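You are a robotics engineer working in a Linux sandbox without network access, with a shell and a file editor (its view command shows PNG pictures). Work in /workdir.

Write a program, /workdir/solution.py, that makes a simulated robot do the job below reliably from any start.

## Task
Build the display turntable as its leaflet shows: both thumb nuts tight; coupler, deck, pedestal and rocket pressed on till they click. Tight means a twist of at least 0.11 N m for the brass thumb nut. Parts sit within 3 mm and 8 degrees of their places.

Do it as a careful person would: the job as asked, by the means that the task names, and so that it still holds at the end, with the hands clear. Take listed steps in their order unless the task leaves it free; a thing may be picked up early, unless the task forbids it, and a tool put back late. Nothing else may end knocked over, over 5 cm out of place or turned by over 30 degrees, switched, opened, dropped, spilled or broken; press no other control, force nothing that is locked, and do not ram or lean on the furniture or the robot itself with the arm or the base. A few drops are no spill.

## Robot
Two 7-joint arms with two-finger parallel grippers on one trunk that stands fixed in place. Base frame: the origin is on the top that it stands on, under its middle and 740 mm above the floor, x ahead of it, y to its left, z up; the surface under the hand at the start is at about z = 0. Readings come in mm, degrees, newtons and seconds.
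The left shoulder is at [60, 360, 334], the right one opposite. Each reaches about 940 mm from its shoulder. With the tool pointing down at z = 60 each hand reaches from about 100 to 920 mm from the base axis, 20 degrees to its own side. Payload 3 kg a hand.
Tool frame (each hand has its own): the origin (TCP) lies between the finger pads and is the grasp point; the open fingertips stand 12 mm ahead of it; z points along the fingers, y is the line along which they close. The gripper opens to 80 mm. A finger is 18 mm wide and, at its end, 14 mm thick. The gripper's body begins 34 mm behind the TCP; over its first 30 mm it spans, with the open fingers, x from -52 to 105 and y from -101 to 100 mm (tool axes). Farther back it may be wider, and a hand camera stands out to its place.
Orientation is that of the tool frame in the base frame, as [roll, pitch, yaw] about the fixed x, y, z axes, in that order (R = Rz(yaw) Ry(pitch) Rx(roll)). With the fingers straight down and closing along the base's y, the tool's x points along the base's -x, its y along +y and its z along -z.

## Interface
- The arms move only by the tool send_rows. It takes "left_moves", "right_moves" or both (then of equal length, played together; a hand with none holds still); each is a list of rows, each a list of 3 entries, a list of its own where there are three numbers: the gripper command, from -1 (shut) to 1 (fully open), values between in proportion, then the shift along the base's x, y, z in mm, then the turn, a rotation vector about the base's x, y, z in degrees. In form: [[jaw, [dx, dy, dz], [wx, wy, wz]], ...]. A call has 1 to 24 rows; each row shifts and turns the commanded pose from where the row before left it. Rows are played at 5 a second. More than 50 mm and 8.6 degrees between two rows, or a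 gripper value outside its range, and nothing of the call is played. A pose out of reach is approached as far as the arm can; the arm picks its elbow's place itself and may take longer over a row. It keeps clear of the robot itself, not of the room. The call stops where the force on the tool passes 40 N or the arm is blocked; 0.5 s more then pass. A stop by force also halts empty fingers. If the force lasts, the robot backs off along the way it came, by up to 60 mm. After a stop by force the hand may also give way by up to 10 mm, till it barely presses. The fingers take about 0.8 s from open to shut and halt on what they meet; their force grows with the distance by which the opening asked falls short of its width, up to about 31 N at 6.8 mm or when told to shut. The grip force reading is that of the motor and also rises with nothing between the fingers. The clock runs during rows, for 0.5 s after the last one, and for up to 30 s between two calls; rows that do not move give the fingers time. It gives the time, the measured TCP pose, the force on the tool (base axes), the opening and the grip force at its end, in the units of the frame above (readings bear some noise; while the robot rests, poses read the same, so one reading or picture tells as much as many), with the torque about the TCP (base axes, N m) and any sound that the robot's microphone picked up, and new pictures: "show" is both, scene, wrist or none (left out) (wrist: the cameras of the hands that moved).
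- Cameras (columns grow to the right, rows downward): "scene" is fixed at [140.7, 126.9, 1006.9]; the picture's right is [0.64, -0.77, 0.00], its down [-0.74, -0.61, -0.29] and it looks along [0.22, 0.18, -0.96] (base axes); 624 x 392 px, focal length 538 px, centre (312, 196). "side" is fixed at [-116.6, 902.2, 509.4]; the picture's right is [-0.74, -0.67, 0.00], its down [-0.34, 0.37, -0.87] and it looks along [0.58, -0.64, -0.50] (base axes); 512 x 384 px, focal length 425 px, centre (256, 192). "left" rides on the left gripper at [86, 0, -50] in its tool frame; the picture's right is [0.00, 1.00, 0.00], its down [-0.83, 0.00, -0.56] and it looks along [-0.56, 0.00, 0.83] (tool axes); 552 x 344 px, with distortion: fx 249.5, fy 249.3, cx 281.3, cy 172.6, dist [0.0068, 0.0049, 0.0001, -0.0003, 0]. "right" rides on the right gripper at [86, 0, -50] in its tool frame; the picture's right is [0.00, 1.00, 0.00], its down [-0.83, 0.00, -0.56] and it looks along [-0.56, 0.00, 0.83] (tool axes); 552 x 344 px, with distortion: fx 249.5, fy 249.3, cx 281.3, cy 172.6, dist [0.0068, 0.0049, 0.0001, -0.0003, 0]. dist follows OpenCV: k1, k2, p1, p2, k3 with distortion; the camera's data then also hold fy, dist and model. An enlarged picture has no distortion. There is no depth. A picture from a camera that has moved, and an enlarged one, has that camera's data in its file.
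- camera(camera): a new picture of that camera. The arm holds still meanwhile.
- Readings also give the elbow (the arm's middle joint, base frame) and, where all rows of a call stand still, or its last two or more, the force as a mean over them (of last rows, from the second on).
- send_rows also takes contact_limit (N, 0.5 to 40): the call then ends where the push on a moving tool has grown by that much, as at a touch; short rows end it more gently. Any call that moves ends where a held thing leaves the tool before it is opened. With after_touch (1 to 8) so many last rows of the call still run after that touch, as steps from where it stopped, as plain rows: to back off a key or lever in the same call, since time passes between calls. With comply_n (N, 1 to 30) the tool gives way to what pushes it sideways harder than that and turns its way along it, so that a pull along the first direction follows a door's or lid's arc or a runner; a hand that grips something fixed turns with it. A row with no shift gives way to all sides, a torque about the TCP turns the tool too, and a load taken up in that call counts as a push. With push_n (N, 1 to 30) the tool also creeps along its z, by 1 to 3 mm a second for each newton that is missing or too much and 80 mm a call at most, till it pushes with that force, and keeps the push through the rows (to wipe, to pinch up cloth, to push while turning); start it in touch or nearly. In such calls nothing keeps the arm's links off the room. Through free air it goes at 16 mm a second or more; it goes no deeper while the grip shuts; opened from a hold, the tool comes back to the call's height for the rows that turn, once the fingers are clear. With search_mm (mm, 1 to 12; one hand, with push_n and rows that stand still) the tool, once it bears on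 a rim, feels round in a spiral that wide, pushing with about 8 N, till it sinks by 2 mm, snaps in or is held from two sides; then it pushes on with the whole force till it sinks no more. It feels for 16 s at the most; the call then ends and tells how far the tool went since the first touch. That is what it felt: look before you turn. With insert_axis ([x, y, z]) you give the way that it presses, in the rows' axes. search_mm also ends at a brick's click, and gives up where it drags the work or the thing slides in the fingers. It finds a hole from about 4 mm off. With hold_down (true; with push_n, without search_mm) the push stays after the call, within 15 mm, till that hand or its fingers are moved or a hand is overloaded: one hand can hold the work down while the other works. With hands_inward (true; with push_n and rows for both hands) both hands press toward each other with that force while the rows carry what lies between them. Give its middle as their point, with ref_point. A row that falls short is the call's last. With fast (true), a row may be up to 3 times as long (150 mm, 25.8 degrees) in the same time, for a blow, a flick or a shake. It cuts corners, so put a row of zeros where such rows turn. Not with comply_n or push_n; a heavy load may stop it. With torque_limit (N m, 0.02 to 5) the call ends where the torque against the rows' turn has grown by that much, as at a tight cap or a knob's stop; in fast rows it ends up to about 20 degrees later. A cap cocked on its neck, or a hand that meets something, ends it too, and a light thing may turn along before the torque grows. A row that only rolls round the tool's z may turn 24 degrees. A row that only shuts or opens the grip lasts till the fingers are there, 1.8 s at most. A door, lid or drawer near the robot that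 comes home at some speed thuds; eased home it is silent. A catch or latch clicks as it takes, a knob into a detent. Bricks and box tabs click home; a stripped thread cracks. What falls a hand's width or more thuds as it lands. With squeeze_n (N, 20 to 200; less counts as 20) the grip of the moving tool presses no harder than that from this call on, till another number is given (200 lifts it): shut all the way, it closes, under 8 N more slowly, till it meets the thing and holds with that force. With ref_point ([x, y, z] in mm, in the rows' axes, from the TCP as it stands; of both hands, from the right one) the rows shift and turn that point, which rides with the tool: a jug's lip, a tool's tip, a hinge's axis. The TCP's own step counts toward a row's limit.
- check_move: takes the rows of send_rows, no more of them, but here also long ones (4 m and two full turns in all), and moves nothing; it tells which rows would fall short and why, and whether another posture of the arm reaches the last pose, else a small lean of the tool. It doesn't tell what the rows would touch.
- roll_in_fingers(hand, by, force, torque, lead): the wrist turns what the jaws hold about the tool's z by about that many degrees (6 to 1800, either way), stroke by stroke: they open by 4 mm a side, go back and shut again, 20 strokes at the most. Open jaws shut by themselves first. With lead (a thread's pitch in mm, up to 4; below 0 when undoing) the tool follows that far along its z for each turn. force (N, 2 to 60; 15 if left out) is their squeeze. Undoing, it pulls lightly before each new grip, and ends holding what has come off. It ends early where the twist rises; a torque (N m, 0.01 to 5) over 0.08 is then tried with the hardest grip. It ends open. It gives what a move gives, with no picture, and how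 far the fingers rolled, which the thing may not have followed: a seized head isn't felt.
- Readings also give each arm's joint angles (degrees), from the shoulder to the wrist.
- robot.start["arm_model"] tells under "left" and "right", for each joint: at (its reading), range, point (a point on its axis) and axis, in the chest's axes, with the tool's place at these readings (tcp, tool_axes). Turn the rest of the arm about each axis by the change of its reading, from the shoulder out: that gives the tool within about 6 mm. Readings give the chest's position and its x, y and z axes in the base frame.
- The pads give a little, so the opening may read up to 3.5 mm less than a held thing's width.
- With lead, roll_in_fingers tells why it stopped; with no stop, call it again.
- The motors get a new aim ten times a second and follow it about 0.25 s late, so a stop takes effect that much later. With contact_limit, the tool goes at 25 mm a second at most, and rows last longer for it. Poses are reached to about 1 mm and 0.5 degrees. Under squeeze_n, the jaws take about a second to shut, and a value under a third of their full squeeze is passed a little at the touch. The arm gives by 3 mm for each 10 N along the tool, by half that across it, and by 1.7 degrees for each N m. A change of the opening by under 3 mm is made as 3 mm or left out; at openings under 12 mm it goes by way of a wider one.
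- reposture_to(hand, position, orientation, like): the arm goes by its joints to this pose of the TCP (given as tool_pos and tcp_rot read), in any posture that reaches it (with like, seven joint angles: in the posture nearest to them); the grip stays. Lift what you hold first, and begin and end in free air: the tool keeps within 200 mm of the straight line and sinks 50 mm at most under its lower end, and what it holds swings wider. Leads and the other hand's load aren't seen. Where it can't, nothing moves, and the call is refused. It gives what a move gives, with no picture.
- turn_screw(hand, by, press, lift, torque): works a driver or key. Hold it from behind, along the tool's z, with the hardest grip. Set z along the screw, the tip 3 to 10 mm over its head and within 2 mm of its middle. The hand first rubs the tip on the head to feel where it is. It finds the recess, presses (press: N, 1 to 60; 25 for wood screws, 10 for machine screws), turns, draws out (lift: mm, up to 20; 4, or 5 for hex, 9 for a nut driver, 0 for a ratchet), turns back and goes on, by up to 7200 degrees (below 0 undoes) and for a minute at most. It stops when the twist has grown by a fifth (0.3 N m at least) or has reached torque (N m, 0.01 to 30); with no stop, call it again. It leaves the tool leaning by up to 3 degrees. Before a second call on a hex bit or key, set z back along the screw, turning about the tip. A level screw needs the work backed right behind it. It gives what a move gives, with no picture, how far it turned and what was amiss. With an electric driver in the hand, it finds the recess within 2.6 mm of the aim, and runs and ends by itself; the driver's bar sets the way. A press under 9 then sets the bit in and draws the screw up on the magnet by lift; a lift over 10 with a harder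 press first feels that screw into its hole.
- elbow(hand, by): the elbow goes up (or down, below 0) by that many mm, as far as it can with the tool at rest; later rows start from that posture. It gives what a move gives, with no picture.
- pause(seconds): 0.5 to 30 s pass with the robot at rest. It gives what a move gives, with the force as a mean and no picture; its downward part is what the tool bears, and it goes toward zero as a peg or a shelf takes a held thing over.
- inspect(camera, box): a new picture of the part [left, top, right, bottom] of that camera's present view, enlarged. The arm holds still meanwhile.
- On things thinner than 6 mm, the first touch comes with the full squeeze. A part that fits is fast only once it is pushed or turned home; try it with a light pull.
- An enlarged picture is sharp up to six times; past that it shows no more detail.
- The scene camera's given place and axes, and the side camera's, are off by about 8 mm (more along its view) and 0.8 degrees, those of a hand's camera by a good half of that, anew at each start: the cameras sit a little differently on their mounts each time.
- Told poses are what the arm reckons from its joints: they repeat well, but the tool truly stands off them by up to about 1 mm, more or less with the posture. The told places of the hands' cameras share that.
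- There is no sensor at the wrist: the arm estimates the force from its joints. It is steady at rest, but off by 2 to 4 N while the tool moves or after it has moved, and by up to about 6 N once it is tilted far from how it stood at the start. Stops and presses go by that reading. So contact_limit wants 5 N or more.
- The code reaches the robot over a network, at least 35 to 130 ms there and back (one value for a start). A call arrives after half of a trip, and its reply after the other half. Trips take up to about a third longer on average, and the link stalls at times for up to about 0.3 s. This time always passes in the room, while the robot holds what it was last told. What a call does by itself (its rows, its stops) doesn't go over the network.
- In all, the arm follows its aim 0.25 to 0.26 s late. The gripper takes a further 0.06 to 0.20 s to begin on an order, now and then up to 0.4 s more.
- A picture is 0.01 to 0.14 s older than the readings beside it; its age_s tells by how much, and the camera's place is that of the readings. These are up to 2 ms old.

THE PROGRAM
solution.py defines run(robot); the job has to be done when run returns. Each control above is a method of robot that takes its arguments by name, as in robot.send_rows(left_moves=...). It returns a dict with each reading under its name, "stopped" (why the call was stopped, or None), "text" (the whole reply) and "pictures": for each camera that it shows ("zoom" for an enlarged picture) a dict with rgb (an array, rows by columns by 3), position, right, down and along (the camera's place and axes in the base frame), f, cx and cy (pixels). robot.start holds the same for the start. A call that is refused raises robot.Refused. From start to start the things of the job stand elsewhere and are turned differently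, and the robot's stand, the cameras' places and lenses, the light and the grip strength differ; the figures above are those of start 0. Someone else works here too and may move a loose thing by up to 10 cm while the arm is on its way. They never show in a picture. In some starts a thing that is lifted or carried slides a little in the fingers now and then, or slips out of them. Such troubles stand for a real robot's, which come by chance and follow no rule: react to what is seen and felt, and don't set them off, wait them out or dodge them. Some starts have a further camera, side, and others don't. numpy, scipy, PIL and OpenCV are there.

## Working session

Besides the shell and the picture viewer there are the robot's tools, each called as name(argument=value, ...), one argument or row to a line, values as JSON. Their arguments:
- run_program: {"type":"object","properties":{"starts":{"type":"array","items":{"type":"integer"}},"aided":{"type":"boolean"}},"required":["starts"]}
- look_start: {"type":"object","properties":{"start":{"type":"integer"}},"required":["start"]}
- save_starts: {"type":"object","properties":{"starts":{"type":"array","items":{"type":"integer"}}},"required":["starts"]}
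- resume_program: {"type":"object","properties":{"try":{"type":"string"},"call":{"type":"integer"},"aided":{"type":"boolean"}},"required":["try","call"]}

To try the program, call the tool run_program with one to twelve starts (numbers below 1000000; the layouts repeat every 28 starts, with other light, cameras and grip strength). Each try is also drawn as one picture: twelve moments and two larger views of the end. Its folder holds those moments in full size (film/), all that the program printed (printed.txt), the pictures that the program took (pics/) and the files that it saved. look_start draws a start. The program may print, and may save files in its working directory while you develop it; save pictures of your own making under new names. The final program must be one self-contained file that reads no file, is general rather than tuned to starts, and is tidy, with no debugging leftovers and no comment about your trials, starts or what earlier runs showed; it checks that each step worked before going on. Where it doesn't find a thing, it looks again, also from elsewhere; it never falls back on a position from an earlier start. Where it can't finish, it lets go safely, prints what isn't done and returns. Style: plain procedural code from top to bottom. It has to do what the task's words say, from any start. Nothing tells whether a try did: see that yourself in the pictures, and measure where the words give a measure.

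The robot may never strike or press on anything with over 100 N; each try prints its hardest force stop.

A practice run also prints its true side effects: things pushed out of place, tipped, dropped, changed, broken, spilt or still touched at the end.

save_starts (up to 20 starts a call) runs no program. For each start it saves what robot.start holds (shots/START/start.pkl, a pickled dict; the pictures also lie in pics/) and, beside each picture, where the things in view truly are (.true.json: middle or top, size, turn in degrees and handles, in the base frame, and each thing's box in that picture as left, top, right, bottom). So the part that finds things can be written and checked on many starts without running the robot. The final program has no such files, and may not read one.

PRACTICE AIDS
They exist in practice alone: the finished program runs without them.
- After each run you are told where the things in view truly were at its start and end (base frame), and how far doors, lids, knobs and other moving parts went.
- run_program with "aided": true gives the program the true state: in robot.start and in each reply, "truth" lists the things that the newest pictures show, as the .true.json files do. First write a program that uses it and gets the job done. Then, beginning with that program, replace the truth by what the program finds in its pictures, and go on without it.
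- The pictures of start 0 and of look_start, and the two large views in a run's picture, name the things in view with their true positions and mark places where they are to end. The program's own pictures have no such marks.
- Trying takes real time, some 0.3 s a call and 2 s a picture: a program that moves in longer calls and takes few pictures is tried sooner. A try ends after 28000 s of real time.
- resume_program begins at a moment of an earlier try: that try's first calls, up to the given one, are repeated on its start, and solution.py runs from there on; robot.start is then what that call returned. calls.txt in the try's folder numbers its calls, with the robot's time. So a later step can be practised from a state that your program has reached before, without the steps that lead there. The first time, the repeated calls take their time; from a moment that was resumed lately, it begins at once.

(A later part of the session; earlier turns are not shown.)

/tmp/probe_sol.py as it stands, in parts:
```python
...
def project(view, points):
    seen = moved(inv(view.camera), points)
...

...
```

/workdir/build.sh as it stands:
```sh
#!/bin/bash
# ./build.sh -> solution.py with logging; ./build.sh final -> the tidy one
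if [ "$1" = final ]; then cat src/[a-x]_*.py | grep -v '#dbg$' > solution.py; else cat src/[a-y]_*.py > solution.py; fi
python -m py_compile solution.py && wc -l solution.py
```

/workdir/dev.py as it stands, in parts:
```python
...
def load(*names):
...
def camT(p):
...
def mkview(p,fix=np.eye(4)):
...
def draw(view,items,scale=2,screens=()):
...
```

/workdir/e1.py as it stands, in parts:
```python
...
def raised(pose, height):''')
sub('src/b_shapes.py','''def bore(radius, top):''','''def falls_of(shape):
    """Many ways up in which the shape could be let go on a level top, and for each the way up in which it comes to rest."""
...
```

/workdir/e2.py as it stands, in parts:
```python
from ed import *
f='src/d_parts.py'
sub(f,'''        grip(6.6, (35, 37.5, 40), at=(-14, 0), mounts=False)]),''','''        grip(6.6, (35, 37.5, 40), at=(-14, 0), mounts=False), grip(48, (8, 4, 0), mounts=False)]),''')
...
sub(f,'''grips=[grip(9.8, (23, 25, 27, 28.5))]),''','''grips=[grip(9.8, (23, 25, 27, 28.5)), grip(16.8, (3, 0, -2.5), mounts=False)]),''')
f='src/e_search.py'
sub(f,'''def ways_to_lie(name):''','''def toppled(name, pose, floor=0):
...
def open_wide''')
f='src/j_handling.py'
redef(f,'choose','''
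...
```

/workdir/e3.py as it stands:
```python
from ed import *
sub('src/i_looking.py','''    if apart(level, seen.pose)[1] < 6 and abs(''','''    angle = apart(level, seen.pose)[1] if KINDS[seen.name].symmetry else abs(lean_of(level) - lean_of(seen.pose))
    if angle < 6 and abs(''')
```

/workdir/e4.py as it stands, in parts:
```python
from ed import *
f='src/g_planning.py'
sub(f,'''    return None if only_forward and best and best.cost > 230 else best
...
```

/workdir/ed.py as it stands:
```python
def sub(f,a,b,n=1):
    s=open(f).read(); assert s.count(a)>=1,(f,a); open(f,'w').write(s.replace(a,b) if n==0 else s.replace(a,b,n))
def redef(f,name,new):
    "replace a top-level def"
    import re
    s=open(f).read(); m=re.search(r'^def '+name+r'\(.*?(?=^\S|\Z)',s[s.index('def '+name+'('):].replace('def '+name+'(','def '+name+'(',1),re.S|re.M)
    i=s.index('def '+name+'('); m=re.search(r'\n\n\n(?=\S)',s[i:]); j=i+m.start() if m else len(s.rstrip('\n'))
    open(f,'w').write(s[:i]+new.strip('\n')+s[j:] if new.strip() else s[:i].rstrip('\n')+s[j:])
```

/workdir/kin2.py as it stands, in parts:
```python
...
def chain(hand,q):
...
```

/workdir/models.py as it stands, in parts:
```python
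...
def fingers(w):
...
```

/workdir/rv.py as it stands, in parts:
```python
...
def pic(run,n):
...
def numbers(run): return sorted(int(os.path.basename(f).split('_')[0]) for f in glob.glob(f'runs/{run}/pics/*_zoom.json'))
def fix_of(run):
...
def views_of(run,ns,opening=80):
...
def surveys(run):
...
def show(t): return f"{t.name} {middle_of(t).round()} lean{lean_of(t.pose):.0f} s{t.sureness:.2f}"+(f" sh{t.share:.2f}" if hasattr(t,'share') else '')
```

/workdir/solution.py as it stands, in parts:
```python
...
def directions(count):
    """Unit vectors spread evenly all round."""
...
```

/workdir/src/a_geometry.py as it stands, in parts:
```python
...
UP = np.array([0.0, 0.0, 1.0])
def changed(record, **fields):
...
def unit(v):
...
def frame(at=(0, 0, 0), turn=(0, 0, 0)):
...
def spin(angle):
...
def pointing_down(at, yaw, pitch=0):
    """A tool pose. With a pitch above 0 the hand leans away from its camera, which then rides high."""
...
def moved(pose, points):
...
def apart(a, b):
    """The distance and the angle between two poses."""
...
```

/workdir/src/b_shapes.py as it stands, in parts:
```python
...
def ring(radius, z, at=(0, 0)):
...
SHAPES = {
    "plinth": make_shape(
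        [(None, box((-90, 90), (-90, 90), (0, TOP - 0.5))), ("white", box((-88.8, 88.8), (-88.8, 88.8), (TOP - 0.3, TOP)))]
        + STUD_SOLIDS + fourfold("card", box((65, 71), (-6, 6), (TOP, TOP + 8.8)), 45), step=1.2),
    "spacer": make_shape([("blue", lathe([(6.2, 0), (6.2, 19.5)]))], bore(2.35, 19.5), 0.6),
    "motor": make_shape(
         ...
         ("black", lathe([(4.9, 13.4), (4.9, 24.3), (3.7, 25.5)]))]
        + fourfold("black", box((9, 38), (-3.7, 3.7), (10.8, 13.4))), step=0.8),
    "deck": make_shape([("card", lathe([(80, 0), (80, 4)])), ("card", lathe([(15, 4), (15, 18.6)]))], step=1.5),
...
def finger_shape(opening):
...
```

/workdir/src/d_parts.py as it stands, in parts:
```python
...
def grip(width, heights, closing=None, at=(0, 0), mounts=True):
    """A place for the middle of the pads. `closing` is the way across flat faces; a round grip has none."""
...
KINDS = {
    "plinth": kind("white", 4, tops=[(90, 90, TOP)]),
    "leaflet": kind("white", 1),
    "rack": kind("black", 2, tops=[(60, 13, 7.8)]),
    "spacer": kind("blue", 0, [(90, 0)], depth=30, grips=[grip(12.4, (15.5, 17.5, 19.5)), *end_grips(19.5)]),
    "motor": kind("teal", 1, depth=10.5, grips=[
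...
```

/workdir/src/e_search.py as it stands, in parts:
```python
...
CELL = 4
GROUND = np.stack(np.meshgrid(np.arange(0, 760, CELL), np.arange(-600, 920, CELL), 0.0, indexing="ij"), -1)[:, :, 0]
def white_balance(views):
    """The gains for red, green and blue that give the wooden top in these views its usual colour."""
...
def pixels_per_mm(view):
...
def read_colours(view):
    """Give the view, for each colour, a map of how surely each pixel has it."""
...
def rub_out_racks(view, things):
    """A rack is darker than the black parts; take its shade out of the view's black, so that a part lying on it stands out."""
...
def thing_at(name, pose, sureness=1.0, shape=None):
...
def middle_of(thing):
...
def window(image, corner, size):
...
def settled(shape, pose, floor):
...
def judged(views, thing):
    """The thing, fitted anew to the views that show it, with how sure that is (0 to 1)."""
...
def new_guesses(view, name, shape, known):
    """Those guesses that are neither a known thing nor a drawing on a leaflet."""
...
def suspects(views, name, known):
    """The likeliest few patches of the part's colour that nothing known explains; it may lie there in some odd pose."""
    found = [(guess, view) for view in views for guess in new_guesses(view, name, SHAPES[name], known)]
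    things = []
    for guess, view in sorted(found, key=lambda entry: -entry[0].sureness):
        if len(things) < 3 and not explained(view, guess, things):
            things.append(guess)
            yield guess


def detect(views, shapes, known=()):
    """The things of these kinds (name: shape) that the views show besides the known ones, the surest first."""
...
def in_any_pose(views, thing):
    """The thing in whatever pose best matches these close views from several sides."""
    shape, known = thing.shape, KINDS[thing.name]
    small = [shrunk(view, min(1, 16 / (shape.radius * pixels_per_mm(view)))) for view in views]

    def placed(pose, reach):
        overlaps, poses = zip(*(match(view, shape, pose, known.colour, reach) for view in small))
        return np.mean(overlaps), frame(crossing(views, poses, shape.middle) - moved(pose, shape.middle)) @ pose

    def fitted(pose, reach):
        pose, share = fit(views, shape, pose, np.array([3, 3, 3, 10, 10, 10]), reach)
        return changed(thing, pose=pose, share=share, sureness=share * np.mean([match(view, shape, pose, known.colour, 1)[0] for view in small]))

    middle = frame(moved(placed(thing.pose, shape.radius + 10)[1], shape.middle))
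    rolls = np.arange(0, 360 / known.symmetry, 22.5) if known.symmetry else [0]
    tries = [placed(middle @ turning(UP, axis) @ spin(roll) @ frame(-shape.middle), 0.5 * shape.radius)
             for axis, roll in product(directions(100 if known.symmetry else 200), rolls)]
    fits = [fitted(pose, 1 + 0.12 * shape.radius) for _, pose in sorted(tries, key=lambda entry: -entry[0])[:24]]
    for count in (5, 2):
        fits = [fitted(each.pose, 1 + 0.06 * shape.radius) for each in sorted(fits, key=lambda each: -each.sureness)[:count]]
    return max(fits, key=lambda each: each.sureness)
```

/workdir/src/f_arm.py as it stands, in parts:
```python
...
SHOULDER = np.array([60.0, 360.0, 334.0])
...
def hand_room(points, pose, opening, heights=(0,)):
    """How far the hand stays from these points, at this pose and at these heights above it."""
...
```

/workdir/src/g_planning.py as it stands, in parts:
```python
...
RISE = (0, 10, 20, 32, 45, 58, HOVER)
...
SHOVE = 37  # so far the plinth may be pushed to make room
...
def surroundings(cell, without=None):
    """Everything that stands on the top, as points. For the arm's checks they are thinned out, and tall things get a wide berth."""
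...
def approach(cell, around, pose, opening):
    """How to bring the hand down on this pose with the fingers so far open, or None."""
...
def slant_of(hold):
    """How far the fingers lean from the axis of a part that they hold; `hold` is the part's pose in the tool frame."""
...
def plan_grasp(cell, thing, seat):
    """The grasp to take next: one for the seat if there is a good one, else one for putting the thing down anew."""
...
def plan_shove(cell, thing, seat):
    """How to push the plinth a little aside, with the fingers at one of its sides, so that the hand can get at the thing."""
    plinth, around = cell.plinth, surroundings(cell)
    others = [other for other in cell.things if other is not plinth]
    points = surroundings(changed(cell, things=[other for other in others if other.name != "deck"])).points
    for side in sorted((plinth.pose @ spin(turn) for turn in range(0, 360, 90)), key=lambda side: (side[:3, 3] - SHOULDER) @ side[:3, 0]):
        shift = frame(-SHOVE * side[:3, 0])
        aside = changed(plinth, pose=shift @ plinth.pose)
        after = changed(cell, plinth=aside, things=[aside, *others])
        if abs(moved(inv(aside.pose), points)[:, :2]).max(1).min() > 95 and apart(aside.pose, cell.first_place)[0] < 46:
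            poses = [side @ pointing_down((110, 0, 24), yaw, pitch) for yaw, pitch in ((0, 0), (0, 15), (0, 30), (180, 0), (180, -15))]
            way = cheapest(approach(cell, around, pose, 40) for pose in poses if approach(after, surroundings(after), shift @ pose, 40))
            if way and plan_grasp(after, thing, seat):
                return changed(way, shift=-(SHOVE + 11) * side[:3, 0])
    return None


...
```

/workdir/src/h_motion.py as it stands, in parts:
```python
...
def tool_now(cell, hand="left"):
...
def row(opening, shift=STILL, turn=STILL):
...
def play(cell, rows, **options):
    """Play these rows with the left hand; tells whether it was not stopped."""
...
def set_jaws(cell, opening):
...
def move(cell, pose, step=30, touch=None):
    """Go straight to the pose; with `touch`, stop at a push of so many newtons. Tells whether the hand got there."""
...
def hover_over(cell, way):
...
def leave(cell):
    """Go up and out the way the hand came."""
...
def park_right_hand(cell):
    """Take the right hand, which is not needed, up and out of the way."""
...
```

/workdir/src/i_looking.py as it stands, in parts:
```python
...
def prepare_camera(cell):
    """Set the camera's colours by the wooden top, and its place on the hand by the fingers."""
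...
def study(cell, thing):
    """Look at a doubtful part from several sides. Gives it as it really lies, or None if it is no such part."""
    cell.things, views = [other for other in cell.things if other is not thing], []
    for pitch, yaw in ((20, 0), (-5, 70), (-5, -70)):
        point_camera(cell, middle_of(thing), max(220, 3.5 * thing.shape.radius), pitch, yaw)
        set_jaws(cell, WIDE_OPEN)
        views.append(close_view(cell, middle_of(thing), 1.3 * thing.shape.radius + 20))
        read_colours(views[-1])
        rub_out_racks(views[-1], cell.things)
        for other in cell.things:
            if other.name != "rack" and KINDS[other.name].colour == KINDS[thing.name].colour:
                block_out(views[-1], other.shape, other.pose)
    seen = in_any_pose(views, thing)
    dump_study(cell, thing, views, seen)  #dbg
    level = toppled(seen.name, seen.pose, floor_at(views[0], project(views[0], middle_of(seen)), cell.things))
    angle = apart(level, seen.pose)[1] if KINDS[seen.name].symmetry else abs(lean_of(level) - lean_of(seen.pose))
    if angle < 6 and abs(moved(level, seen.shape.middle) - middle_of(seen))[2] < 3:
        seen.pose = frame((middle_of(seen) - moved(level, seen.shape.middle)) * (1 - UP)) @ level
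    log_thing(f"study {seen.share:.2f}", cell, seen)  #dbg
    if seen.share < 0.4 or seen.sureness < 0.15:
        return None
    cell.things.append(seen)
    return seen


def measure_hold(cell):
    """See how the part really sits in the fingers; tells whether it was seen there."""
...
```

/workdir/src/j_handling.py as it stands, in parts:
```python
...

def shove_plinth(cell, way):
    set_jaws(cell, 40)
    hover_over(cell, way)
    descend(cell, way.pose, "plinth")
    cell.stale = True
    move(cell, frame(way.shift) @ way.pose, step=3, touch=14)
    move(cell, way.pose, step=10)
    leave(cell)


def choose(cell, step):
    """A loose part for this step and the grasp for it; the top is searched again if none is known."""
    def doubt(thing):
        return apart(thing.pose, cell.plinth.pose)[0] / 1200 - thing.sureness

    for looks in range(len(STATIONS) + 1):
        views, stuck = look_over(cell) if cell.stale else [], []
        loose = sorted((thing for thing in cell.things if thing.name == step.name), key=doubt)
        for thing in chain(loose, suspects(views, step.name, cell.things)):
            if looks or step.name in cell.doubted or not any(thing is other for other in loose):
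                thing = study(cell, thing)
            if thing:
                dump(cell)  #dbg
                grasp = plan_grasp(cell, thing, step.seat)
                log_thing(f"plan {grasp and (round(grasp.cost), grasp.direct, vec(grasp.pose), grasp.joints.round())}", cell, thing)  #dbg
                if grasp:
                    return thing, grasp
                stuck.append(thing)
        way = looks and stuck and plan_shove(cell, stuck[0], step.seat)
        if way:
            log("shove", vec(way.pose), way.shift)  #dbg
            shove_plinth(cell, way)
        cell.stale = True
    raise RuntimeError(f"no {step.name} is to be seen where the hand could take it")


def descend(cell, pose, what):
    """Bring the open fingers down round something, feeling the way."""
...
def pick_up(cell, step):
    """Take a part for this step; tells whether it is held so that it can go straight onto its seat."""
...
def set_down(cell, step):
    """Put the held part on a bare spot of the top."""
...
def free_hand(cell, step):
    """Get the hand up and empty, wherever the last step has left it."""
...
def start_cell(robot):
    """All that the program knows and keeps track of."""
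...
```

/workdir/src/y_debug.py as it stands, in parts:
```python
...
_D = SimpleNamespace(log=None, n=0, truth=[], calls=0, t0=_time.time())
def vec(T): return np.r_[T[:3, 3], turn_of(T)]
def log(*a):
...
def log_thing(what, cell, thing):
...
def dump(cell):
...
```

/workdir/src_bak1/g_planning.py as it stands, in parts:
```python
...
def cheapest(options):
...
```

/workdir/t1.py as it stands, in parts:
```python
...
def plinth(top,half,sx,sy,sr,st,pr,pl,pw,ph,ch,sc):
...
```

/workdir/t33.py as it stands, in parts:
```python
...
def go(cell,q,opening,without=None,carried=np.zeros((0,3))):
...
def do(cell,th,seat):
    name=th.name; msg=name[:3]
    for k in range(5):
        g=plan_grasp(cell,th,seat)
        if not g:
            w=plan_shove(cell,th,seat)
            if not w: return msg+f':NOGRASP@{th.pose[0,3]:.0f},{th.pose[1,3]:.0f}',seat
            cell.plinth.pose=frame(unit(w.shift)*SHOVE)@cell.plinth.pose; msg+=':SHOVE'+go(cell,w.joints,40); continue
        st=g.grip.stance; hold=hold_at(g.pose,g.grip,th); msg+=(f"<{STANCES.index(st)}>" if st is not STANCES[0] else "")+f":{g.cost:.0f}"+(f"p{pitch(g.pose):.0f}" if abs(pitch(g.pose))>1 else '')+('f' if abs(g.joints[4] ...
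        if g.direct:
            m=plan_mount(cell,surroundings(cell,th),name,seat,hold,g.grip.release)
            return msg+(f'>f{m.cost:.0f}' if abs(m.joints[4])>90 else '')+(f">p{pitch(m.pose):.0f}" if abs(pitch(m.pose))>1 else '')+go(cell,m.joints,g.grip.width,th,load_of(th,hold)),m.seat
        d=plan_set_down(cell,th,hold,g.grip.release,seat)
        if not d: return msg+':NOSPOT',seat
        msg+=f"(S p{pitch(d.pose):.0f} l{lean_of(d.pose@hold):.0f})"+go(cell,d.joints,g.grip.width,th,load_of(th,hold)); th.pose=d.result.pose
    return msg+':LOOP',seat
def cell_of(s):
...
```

```bash
cd /workdir; export OMP_NUM_THREADS=1 OPENBLAS_NUM_THREADS=1; cat > e5.py <<'E'
from ed import *
f='src/g_planning.py'
sub(f,'''                return changed(way, shift=-(SHOVE + 11) * side[:3, 0])
    return None
''','''                return changed(way, shift=-(SHOVE + 11) * side[:3, 0], opening=40)
    return None


def plan_nudge(cell, thing):
    """How to push the thing away from its neighbours, with the shut fingers."""
    around, own, middle = surroundings(cell, thing), moved(thing.pose, thing.shape.skin), middle_of(thing)
    tree, room, best = cKDTree(around.points), cv2.distanceTransform(np.uint8(cell.ground), cv2.DIST_L2, 5) * CELL, None
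    for yaw, length in product(range(0, 360, 15), (25, 45)):
        ahead = spin(yaw)[:3, 0]
        gaps = [tree.query(own + share * length * ahead)[0].min() for share in (0, 0.25, 0.5, 0.75, 1)]
        end = tuple(np.clip(np.int32((middle + length * ahead - GROUND[0, 0])[:2] / CELL), 0, np.array(room.shape) - 1))
        if min(gaps) > min(gaps[0] - 1.5, 3) and room[end] > thing.shape.radius:
            at = middle + (((own - middle) @ ahead).min() - 14) * ahead + (own[:, 2].min() + 15 - middle[2]) * UP
            for pose in (pointing_down(at, yaw + turn) for turn in (0, 180)):
                if all(hand_room(around.points, frame(share * (length + 5) * ahead) @ pose, 0) > 1.5 for share in (0.25, 0.5, 0.75, 1)):
                    way = hand_room(own, pose, 0) > 2 and approach(cell, around, pose, 0)
                    best = cheapest([best, way and changed(way, cost=way.cost + 0.2 * length - 4 * min(gaps[-1], 30),
                                                           shift=(length + 5) * ahead, opening=0)])
    return best
''')
f='src/j_handling.py'
redef(f,'shove_plinth','''
def shove(cell, way, what):
    """Come down beside something and push it along the top."""
    set_jaws(cell, way.opening)
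    hover_over(cell, way)
    cell.stale = True
    descend(cell, way.pose, what)
    move(cell, frame(way.shift) @ way.pose, step=3, touch=14)
    move(cell, way.pose, step=10)
    leave(cell)
''')
redef(f,'choose','''
def choose(cell, step):
    """A loose part for this step and the grasp for it. The top is searched again if none is known, and room is made if need be."""
    def doubt(thing):
        return apart(thing.pose, cell.plinth.pose)[0] / 1200 - thing.sureness

    for looks in range(5):
        views, stuck = look_over(cell) if cell.stale else [], []
        loose, careful = sorted((thing for thing in cell.things if thing.name == step.name), key=doubt), looks or step.name in cell.doubted
        for count, thing in enumerate(chain(loose, suspects(views, step.name, cell.things))):
            thing = study(cell, thing) if careful or count >= len(loose) else thing
            if thing:
                dump(cell)  #dbg
                grasp = plan_grasp(cell, thing, step.seat)
                log_thing(f"plan {grasp and (round(grasp.cost), grasp.direct, vec(grasp.pose), grasp.joints.round())}", cell, thing)  #dbg
                if grasp:
                    return thing, grasp
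                stuck.append(thing)
        way = careful and stuck and (plan_shove(cell, stuck[0], step.seat) or plan_nudge(cell, stuck[0]))
        if way:
            log("shove", vec(way.pose), way.shift, way.opening)  #dbg
            shove(cell, way, step.name)
        cell.stale = True
    raise RuntimeError(f"no {step.name} is to be seen where the hand could take it")
''')
sub('src/e_search.py','''    found = [(guess, view) for view in views for guess in new_guesses(view, name, SHAPES[name], known)]
    things = []''','''    found, things = [(guess, view) for view in views for guess in new_guesses(view, name, SHAPES[name], known)], []''')
sub('t33.py','''            if not w: return msg+f':NOGRASP@{th.pose[0,3]:.0f},{th.pose[1,3]:.0f}',seat''','''            if not w:
                w=plan_nudge(cell,th)
                if not w: return msg+f':NOGRASP@{th.pose[0,3]:.0f},{th.pose[1,3]:.0f}',seat
                th.pose=frame(w.shift-5*unit(w.shift))@th.pose; msg+=f':NUDGE{w.shift[:2].round()}'+go(cell,w.joints,0); continue''')
E
python e5.py
cat > src/z_drop.py <<'E'


MOST_FAILURES = 4
_D.others = []
for _n in ('nut', 'post', 'spacer'): KINDS[_n + '_'] = KINDS[_n]
def _mask(cell):
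    for t in cell.things:
        if any(t.name == n and norm(middle_of(t)[:2] - m[:2]) < 9 for n, m in _D.others): t.name += '_'
_look_over = look_over
def look_over(cell):
    _D.all = {}
    try:
        views = _look_over(cell); _mask(cell); return views
    finally:
        log('LIES', [(t['centre'], t['yaw'], t['tilt']) for t in _D.all.values() if t['name'].endswith(getattr(_D, 'name', '?')) and 'tilt' in t and not any(norm(m[:2] - t['centre'][:2]) < 9 for n, m in _D.others)])
def drop(cell, rng):
    here = tool_now(cell)
    way = (cell.plinth.pose - here)[:3, 3] * (1, 1, 0) * rng.uniform(0, 0.6) + np.r_[rng.normal(0, 25, 2), 0]
    way *= min(1, 200 / norm(way))
    if norm(here[:2, 3] + way[:2] - SHOULDER[:2]) < 290: way = 60 * unit((here[:3, 3] - SHOULDER) * (1, 1, 0))
    way[2] = max(0, 175 - here[2, 3])
    n = max(4, int(norm(way) / 25)); turn = np.r_[rng.normal(0, 13, 2), rng.normal(0, 8)]; turn *= min(1, 7 * n / norm(turn))
    if here[2, 3] < 170: turn *= 0.3
    name, w, cell.held = cell.held.name, cell.held.grip.width + 16, None
    play(cell, [row(0 if k < n - 2 else w, way / n, turn / n) for k in range(n)] + [row(w)] * 3)
    cell.opening, cell.stale = w, True
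    cell.aim = cell.entry = cell.hover = tool_now(cell)
    log('DROP', name, tool_now(cell)[:3, 3])
def fetch(cell, step, any_grasp=False):
    cell.failed = []
    while len(cell.failed) < MOST_FAILURES:
        try:
            free_hand(cell, step)
            for _ in range(4):
                if pick_up(cell, step) or any_grasp:
                    if not measure_hold(cell): raise RuntimeError('hold not seen')
                    return True
                set_down(cell, step)
            raise RuntimeError('no direct grasp')
        except RuntimeError as trouble:
            log('TROUBLE', trouble); cell.failed.append(cell.goal); cell.doubted.add(step.name)
            if 'is to be seen' in str(trouble): break
    return False
def run(robot):
    cell = start_cell(robot)
    park_right_hand(cell); prepare_camera(cell); look_over(cell)
    rng = np.random.default_rng(int(abs(cell.plinth.pose[0, 3]) * 1000))
    out = ''
    for name in rng.permutation(['coupler', 'nut', 'motor', 'post', 'pedestal', 'rocket', 'spacer', 'nut', 'deck']):
        if _time.time() - _D.t0 > 3300: break
        _D.name = name = str(name); step = [s for s in cell.steps if s.name == name][0]; _D.others = []
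        for t in cell.things: t.name = t.name.rstrip('_')
        log('=====', name, False, cell.now['time'])
        cell.doubted = set()
        if not fetch(cell, step, True): out += f' {name[:3]}?'; continue
        _D.others = [(t.name, middle_of(t)) for t in cell.things if t.name == name]
        for rep in range(1 if name in ('deck', 'spacer', 'nut') else 2):
            try: drop(cell, rng)
            except RuntimeError: cell.stale = True
            cell.doubted.add(name)
            ok = fetch(cell, step); log('RECOVERED' if ok else 'GIVEUP', name, _D.truth and [(t['centre'], t.get('tilt')) for t in _D.truth if t['name'].endswith(name) and t['centre'][2] > 60], slant_of(cell.held.hold) if cell.held else '')
            out += f" {name[:3]}{'+' if ok else '-'}"
            if not ok or _time.time() - _D.t0 > 3300: break
        try: free_hand(cell, step)
        except RuntimeError as trouble:
            log('TROUBLE', trouble); cell.held = None; set_jaws(cell, 70); cell.stale = True
    print(out)
E
cat > t42.py <<'E'
from rv import *
run,name,at=sys.argv[1],sys.argv[2],np.array(eval(sys.argv[3]),float)
fix,mount=fix_of(run); c=[]
for n in numbers(run):
    j=json.load(open(f'runs/{run}/pics/{n:03d}_zoom.json')); v=SimpleNamespace(camera=camT(j)@fix,f=j['f'],centre=np.array([j['cx'],j['cy']])); p=project(v,at)
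    if 30<p[0]<520 and 30<p[1]<310 and n>numbers(run)[-int(sys.argv[4])]: c.append((j['f']/norm(at-j['position']),n,unit(at-j['position'])))
c.sort(key=lambda e:-e[0]); pick=[]
for s,n,d in c:
    if all(d@e<0.96 for _,_,e in pick) and len(pick)<3: pick.append((s,n,d))
print([(round(s,1),n) for s,n,d in pick]); S=surveys(run)[-1]; gains=white_balance([mkview(pic(run,n),fix) for n in S]); V=[]
for _,n,_ in pick:
    v=mkview(pic(run,n),fix); v.image=v.image*gains; v.screens=[(finger_shape(80),v.camera@inv(mount))]; read_colours(v); V.append(v)
t0=time.time(); th=in_any_pose(V,thing_at(name,frame(at+(4,-5,-6)-SHAPES[name].middle))); print(show(th),time.time()-t0)
ims=[]
for v in V:
    p=project(v,at)*3; im=draw(v,[(th.shape,th.pose)],3); r=int(60*pixels_per_mm(v)*3); ims.append(cv2.resize(window(im,np.int32(p-r),(2*r,2*r)),(330,330),interpolation=cv2.INTER_AREA))
cv2.imwrite(f'v/s_{name}.png',np.hstack(ims))
E
python t42.py 044_start155 coupler "(288,283,13)" 100; python t42.py 044_start143 pedestal "(393,26,17)" 60; python mont.py v/a.png 1 v/s_coupler.png v/s_pedestal.png
```

```text
[(np.float64(3.4), 1323), (np.float64(3.4), 1405), (np.float64(3.4), 1393)]
coupler [337. 288.  32.] lean113 s0.08 sh0.14 5.478243350982666
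[(np.float64(3.7), 1807), (np.float64(3.6), 1774), (np.float64(3.5), 1742)]
pedestal [395.  26.  16.] lean133 s0.20 sh0.43 3.8518989086151123
```

View /workdir/v/a.png

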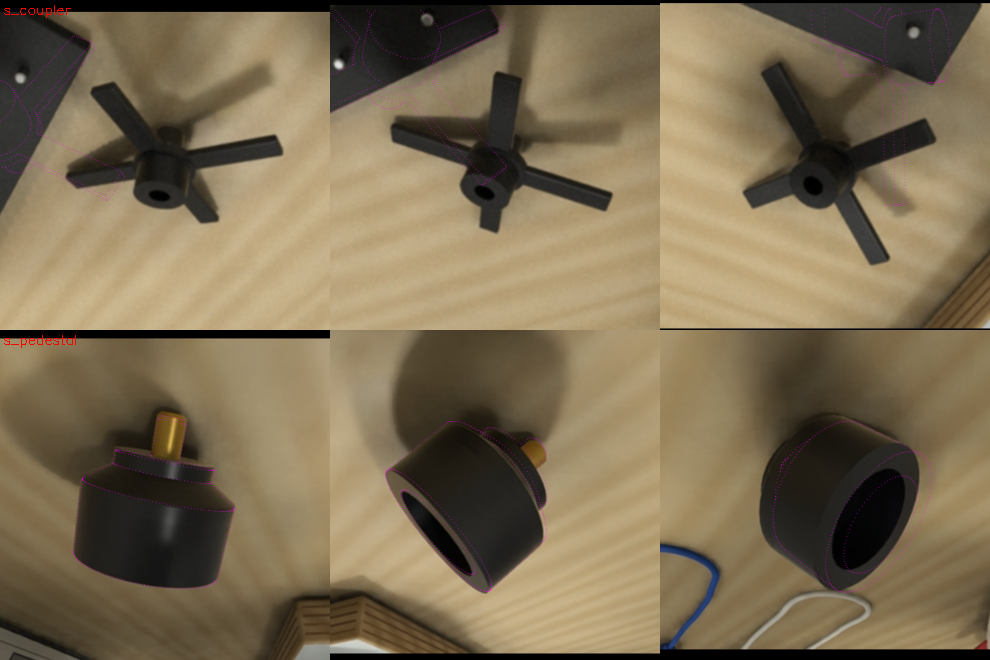

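```bash
cd /workdir; export OMP_NUM_THREADS=1 OPENBLAS_NUM_THREADS=1; python - <<'E'
from ed import *
sub('src/d_parts.py','xxxx','xxxx') if 0 else None
sub('src/b_shapes.py','''(10.8, 13.4))), step=0.8),''','''(10.8, 13.4))), [(ring(3.5, 0), -UP)], 0.8),''')
sub('src/e_search.py','''placed(thing.pose, shape.radius + 10)''','''placed(thing.pose, 0.3 * shape.radius + 14)''')
s=open('t42.py').read()
s=s.replace("t0=time.time();","R=detect(views_of(run,S),{'rack':SHAPES['rack']})\nfor v in V: rub_out_racks(v,[judged([v],r) for r in R])\nt0=time.time();")
s=s.replace("cv2.imwrite(f'v/s_","""for v in V[:2]:
    p=project(v,at); r=int(60*pixels_per_mm(v)); C=v.colours; ims.append(cv2.resize(window(np.uint8(255*np.dstack([C[KINDS[name].colour],C['wood'],C['steel']+C['white']])),np.int32(p-r),(2*r,2*r)),(330,330)))
cv2.imwrite(f'v/s_""")
open('t42.py','w').write(s)
E
python t42.py 044_start155 coupler "(288,283,13)" 100; python t42.py 044_start143 pedestal "(393,26,17)" 60;  grep LIES runs/044_start154/log.txt | tail -1; python t42.py 044_start154 nut "(375,336,11)" 60; python t42.py 044_start136 deck "(271,14,25)" 60; python mont.py v/a.png 1 -s 0.8 v/s_coupler.png v/s_pedestal.png v/s_nut.png v/s_deck.png
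```

```text
[(np.float64(3.4), 1323), (np.float64(3.4), 1405), (np.float64(3.4), 1393)]
coupler [288. 282.  14.] lean155 s0.39 sh0.64 5.291194438934326
[(np.float64(3.7), 1807), (np.float64(3.6), 1774), (np.float64(3.5), 1742)]
pedestal [395.  26.  16.] lean133 s0.20 sh0.43 3.831899881362915
LIES [([324.0, 105.0, 59.0], 38.0, 0), ([363.0, 335.0, 15.0], -17.0, 180)]
[(np.float64(8.1), 811), (np.float64(8.0), 849), (np.float64(7.8), 711)]
nut [364. 335.  11.] lean179 s0.32 sh0.40 2.572387456893921
[(np.float64(1.9), 1632), (np.float64(1.1), 1576), (np.float64(1.0), 1572)]
deck [266.  20.  11.] lean170 s0.47 sh0.52 3.0867879390716553
```

View /workdir/v/a.png

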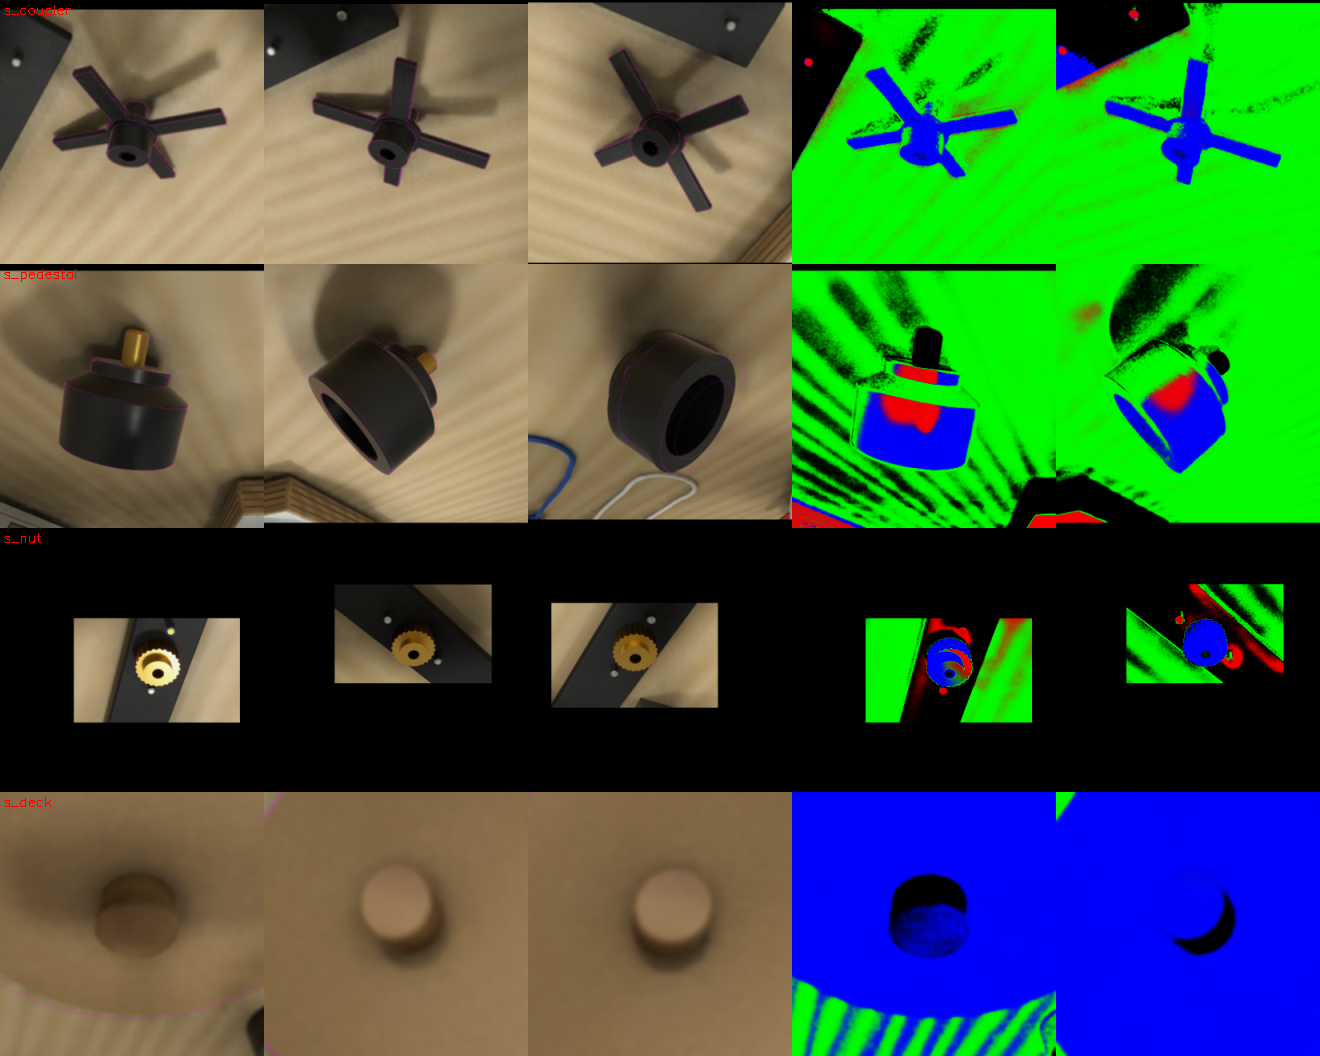

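```bash
cd /workdir; export OMP_NUM_THREADS=1 OPENBLAS_NUM_THREADS=1; python - <<'E'
from ed import *
sub('src/e_search.py','''             for axis, roll in product(directions(100 if known.symmetry else 200), rolls)]''','''             for axis, roll in product(directions(100 if known.symmetry else 200), rolls) if axis[2] > 0.5 or thing.name != "deck"]''')
sub('src/i_looking.py','seen.share < 0.4 or seen.sureness < 0.15','seen.share < 0.3 or seen.sureness < 0.12')
E
./build.sh; cat src/z_drop.py >> solution.py; python -m py_compile solution.py; python lint.py 2>&1 | tail -12 | cut -c1-160; python - <<'E'
from t33 import *
cell=cell_of(7); th=[t for t in cell.things if t.name=='nut'][0]
th.pose=settled(th.shape,frame((404,10,0),(0,0,30))@frame(turn=(0,51,0))@frame(-th.shape.middle),0); t0=time.time(); w=plan_nudge(cell,th); print(w and (vec(w.pose),w.shift,w.cost),time.time()-t0)
E
```

```text
1942 solution.py
unused local half finger_boxes
unused local features read_colours
unused local total read_colours
unused local level closing_ways
unused local axis closing_ways
unused local side finger_marks
unused local m true_of
unused local m dump_study
unused local n genexpr
unused local rep run
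unused: ['_os', 'falls_of', 'run']
long lines: 21
None 0.7227580547332764
```

```bash
cd /workdir; export OMP_NUM_THREADS=1 OPENBLAS_NUM_THREADS=1; python - <<'E'
from t33 import *
cell=cell_of(7); th=[t for t in cell.things if t.name=='nut'][0]
print([(t.name,middle_of(t).round()) for t in cell.things if norm(middle_of(t)[:2]-(404,10))<110])
for at in ((404,10,0),(395,20,0),(420,25,0),(380,30,0)):
    th.pose=settled(th.shape,frame(at,(0,0,30))@frame(turn=(0,51,0))@frame(-th.shape.middle),0); t0=time.time(); w=plan_nudge(cell,th); print(cKDTree(surroundings(cell,th).points).query(moved(th.pose,th.shape.skin))[0].min().round(1),w and (vec(w.pose),w.shift,w.cost),time.time()-t0)
print(hand_room(moved(th.pose,th.shape.skin),pointing_down(middle_of(th)+(-24,0,5),0),0))
E
```

```text
[('post', array([407., 102.,  21.])), ('nut', array([427., -30.,   6.])), ('pedestal', array([429.,  41.,  20.]))]
7.2 None 0.6276388168334961
7.4 None 0.5621411800384521
0.1 None 0.7350304126739502
0.4 None 0.7442827224731445
6.106662876353642
```

```bash
cd /workdir; export OMP_NUM_THREADS=1 OPENBLAS_NUM_THREADS=1; python - <<'E'
from ed import *
redef('src/g_planning.py','plan_nudge','''
def plan_nudge(cell, thing):
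    """How to push the thing away from its neighbours, with the shut fingers."""
    around, own, middle = surroundings(cell, thing), moved(thing.pose, thing.shape.skin), middle_of(thing)
    tree, room, options = cKDTree(around.points), cv2.distanceTransform(np.uint8(cell.ground), cv2.DIST_L2, 5) * CELL, []
    for yaw, length in product(range(0, 360, 15), (25, 45)):
        ahead = spin(yaw)[:3, 0]
        gaps = [tree.query(own + share * length * ahead)[0].min() for share in (0, 0.25, 0.5, 0.75, 1)]
        end = np.clip(np.int32((middle + length * ahead - GROUND[0, 0])[:2] / CELL), 0, np.array(room.shape) - 1)
        for turn in range(0, 360, 90) if min(gaps) > min(gaps[0] - 1.5, 3) and room[tuple(end)] > thing.shape.radius else ():
            pose = pointing_down((*middle[:2], own[:, 2].min() + 15), yaw + turn)
            while hand_room(own, pose, 0, RISE) < 4:
                pose = frame(-ahead) @ pose
            shift = (length + 4) * ahead
            if all(hand_room(around.points, frame(share * shift) @ pose, 0) > 1.5 for share in (0.25, 0.5, 0.75, 1)):
                way = approach(cell, around, pose, 0)
                options.append(way and changed(way, cost=way.cost + 0.2 * length - 4 * min(gaps[-1], 30), shift=shift, opening=0))
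    return cheapest(options)
''')
E
python - <<'E'
from t33 import *
cell=cell_of(7); th=[t for t in cell.things if t.name=='nut'][0]
for at in ((404,10,0),(395,20,0),(420,25,0),(380,30,0)):
    th.pose=settled(th.shape,frame(at,(0,0,30))@frame(turn=(0,51,0))@frame(-th.shape.middle),0); t0=time.time(); w=plan_nudge(cell,th); print(cKDTree(surroundings(cell,th).points).query(moved(th.pose,th.shape.skin))[0].min().round(1),w and (vec(w.pose),w.shift,w.cost),time.time()-t0)
E
./build.sh; cat src/z_drop.py >> solution.py; python -m py_compile solution.py
```

```text
7.2 None 2.688697576522827
7.4 (array([395.,  50.,  15.,   0., 180.,  -0.]), array([ -0., -29.,   0.]), np.float64(-63.51670275780316)) 2.241250991821289
0.1 None 5.494422435760498
0.4 None 5.485650062561035
1943 solution.py
```

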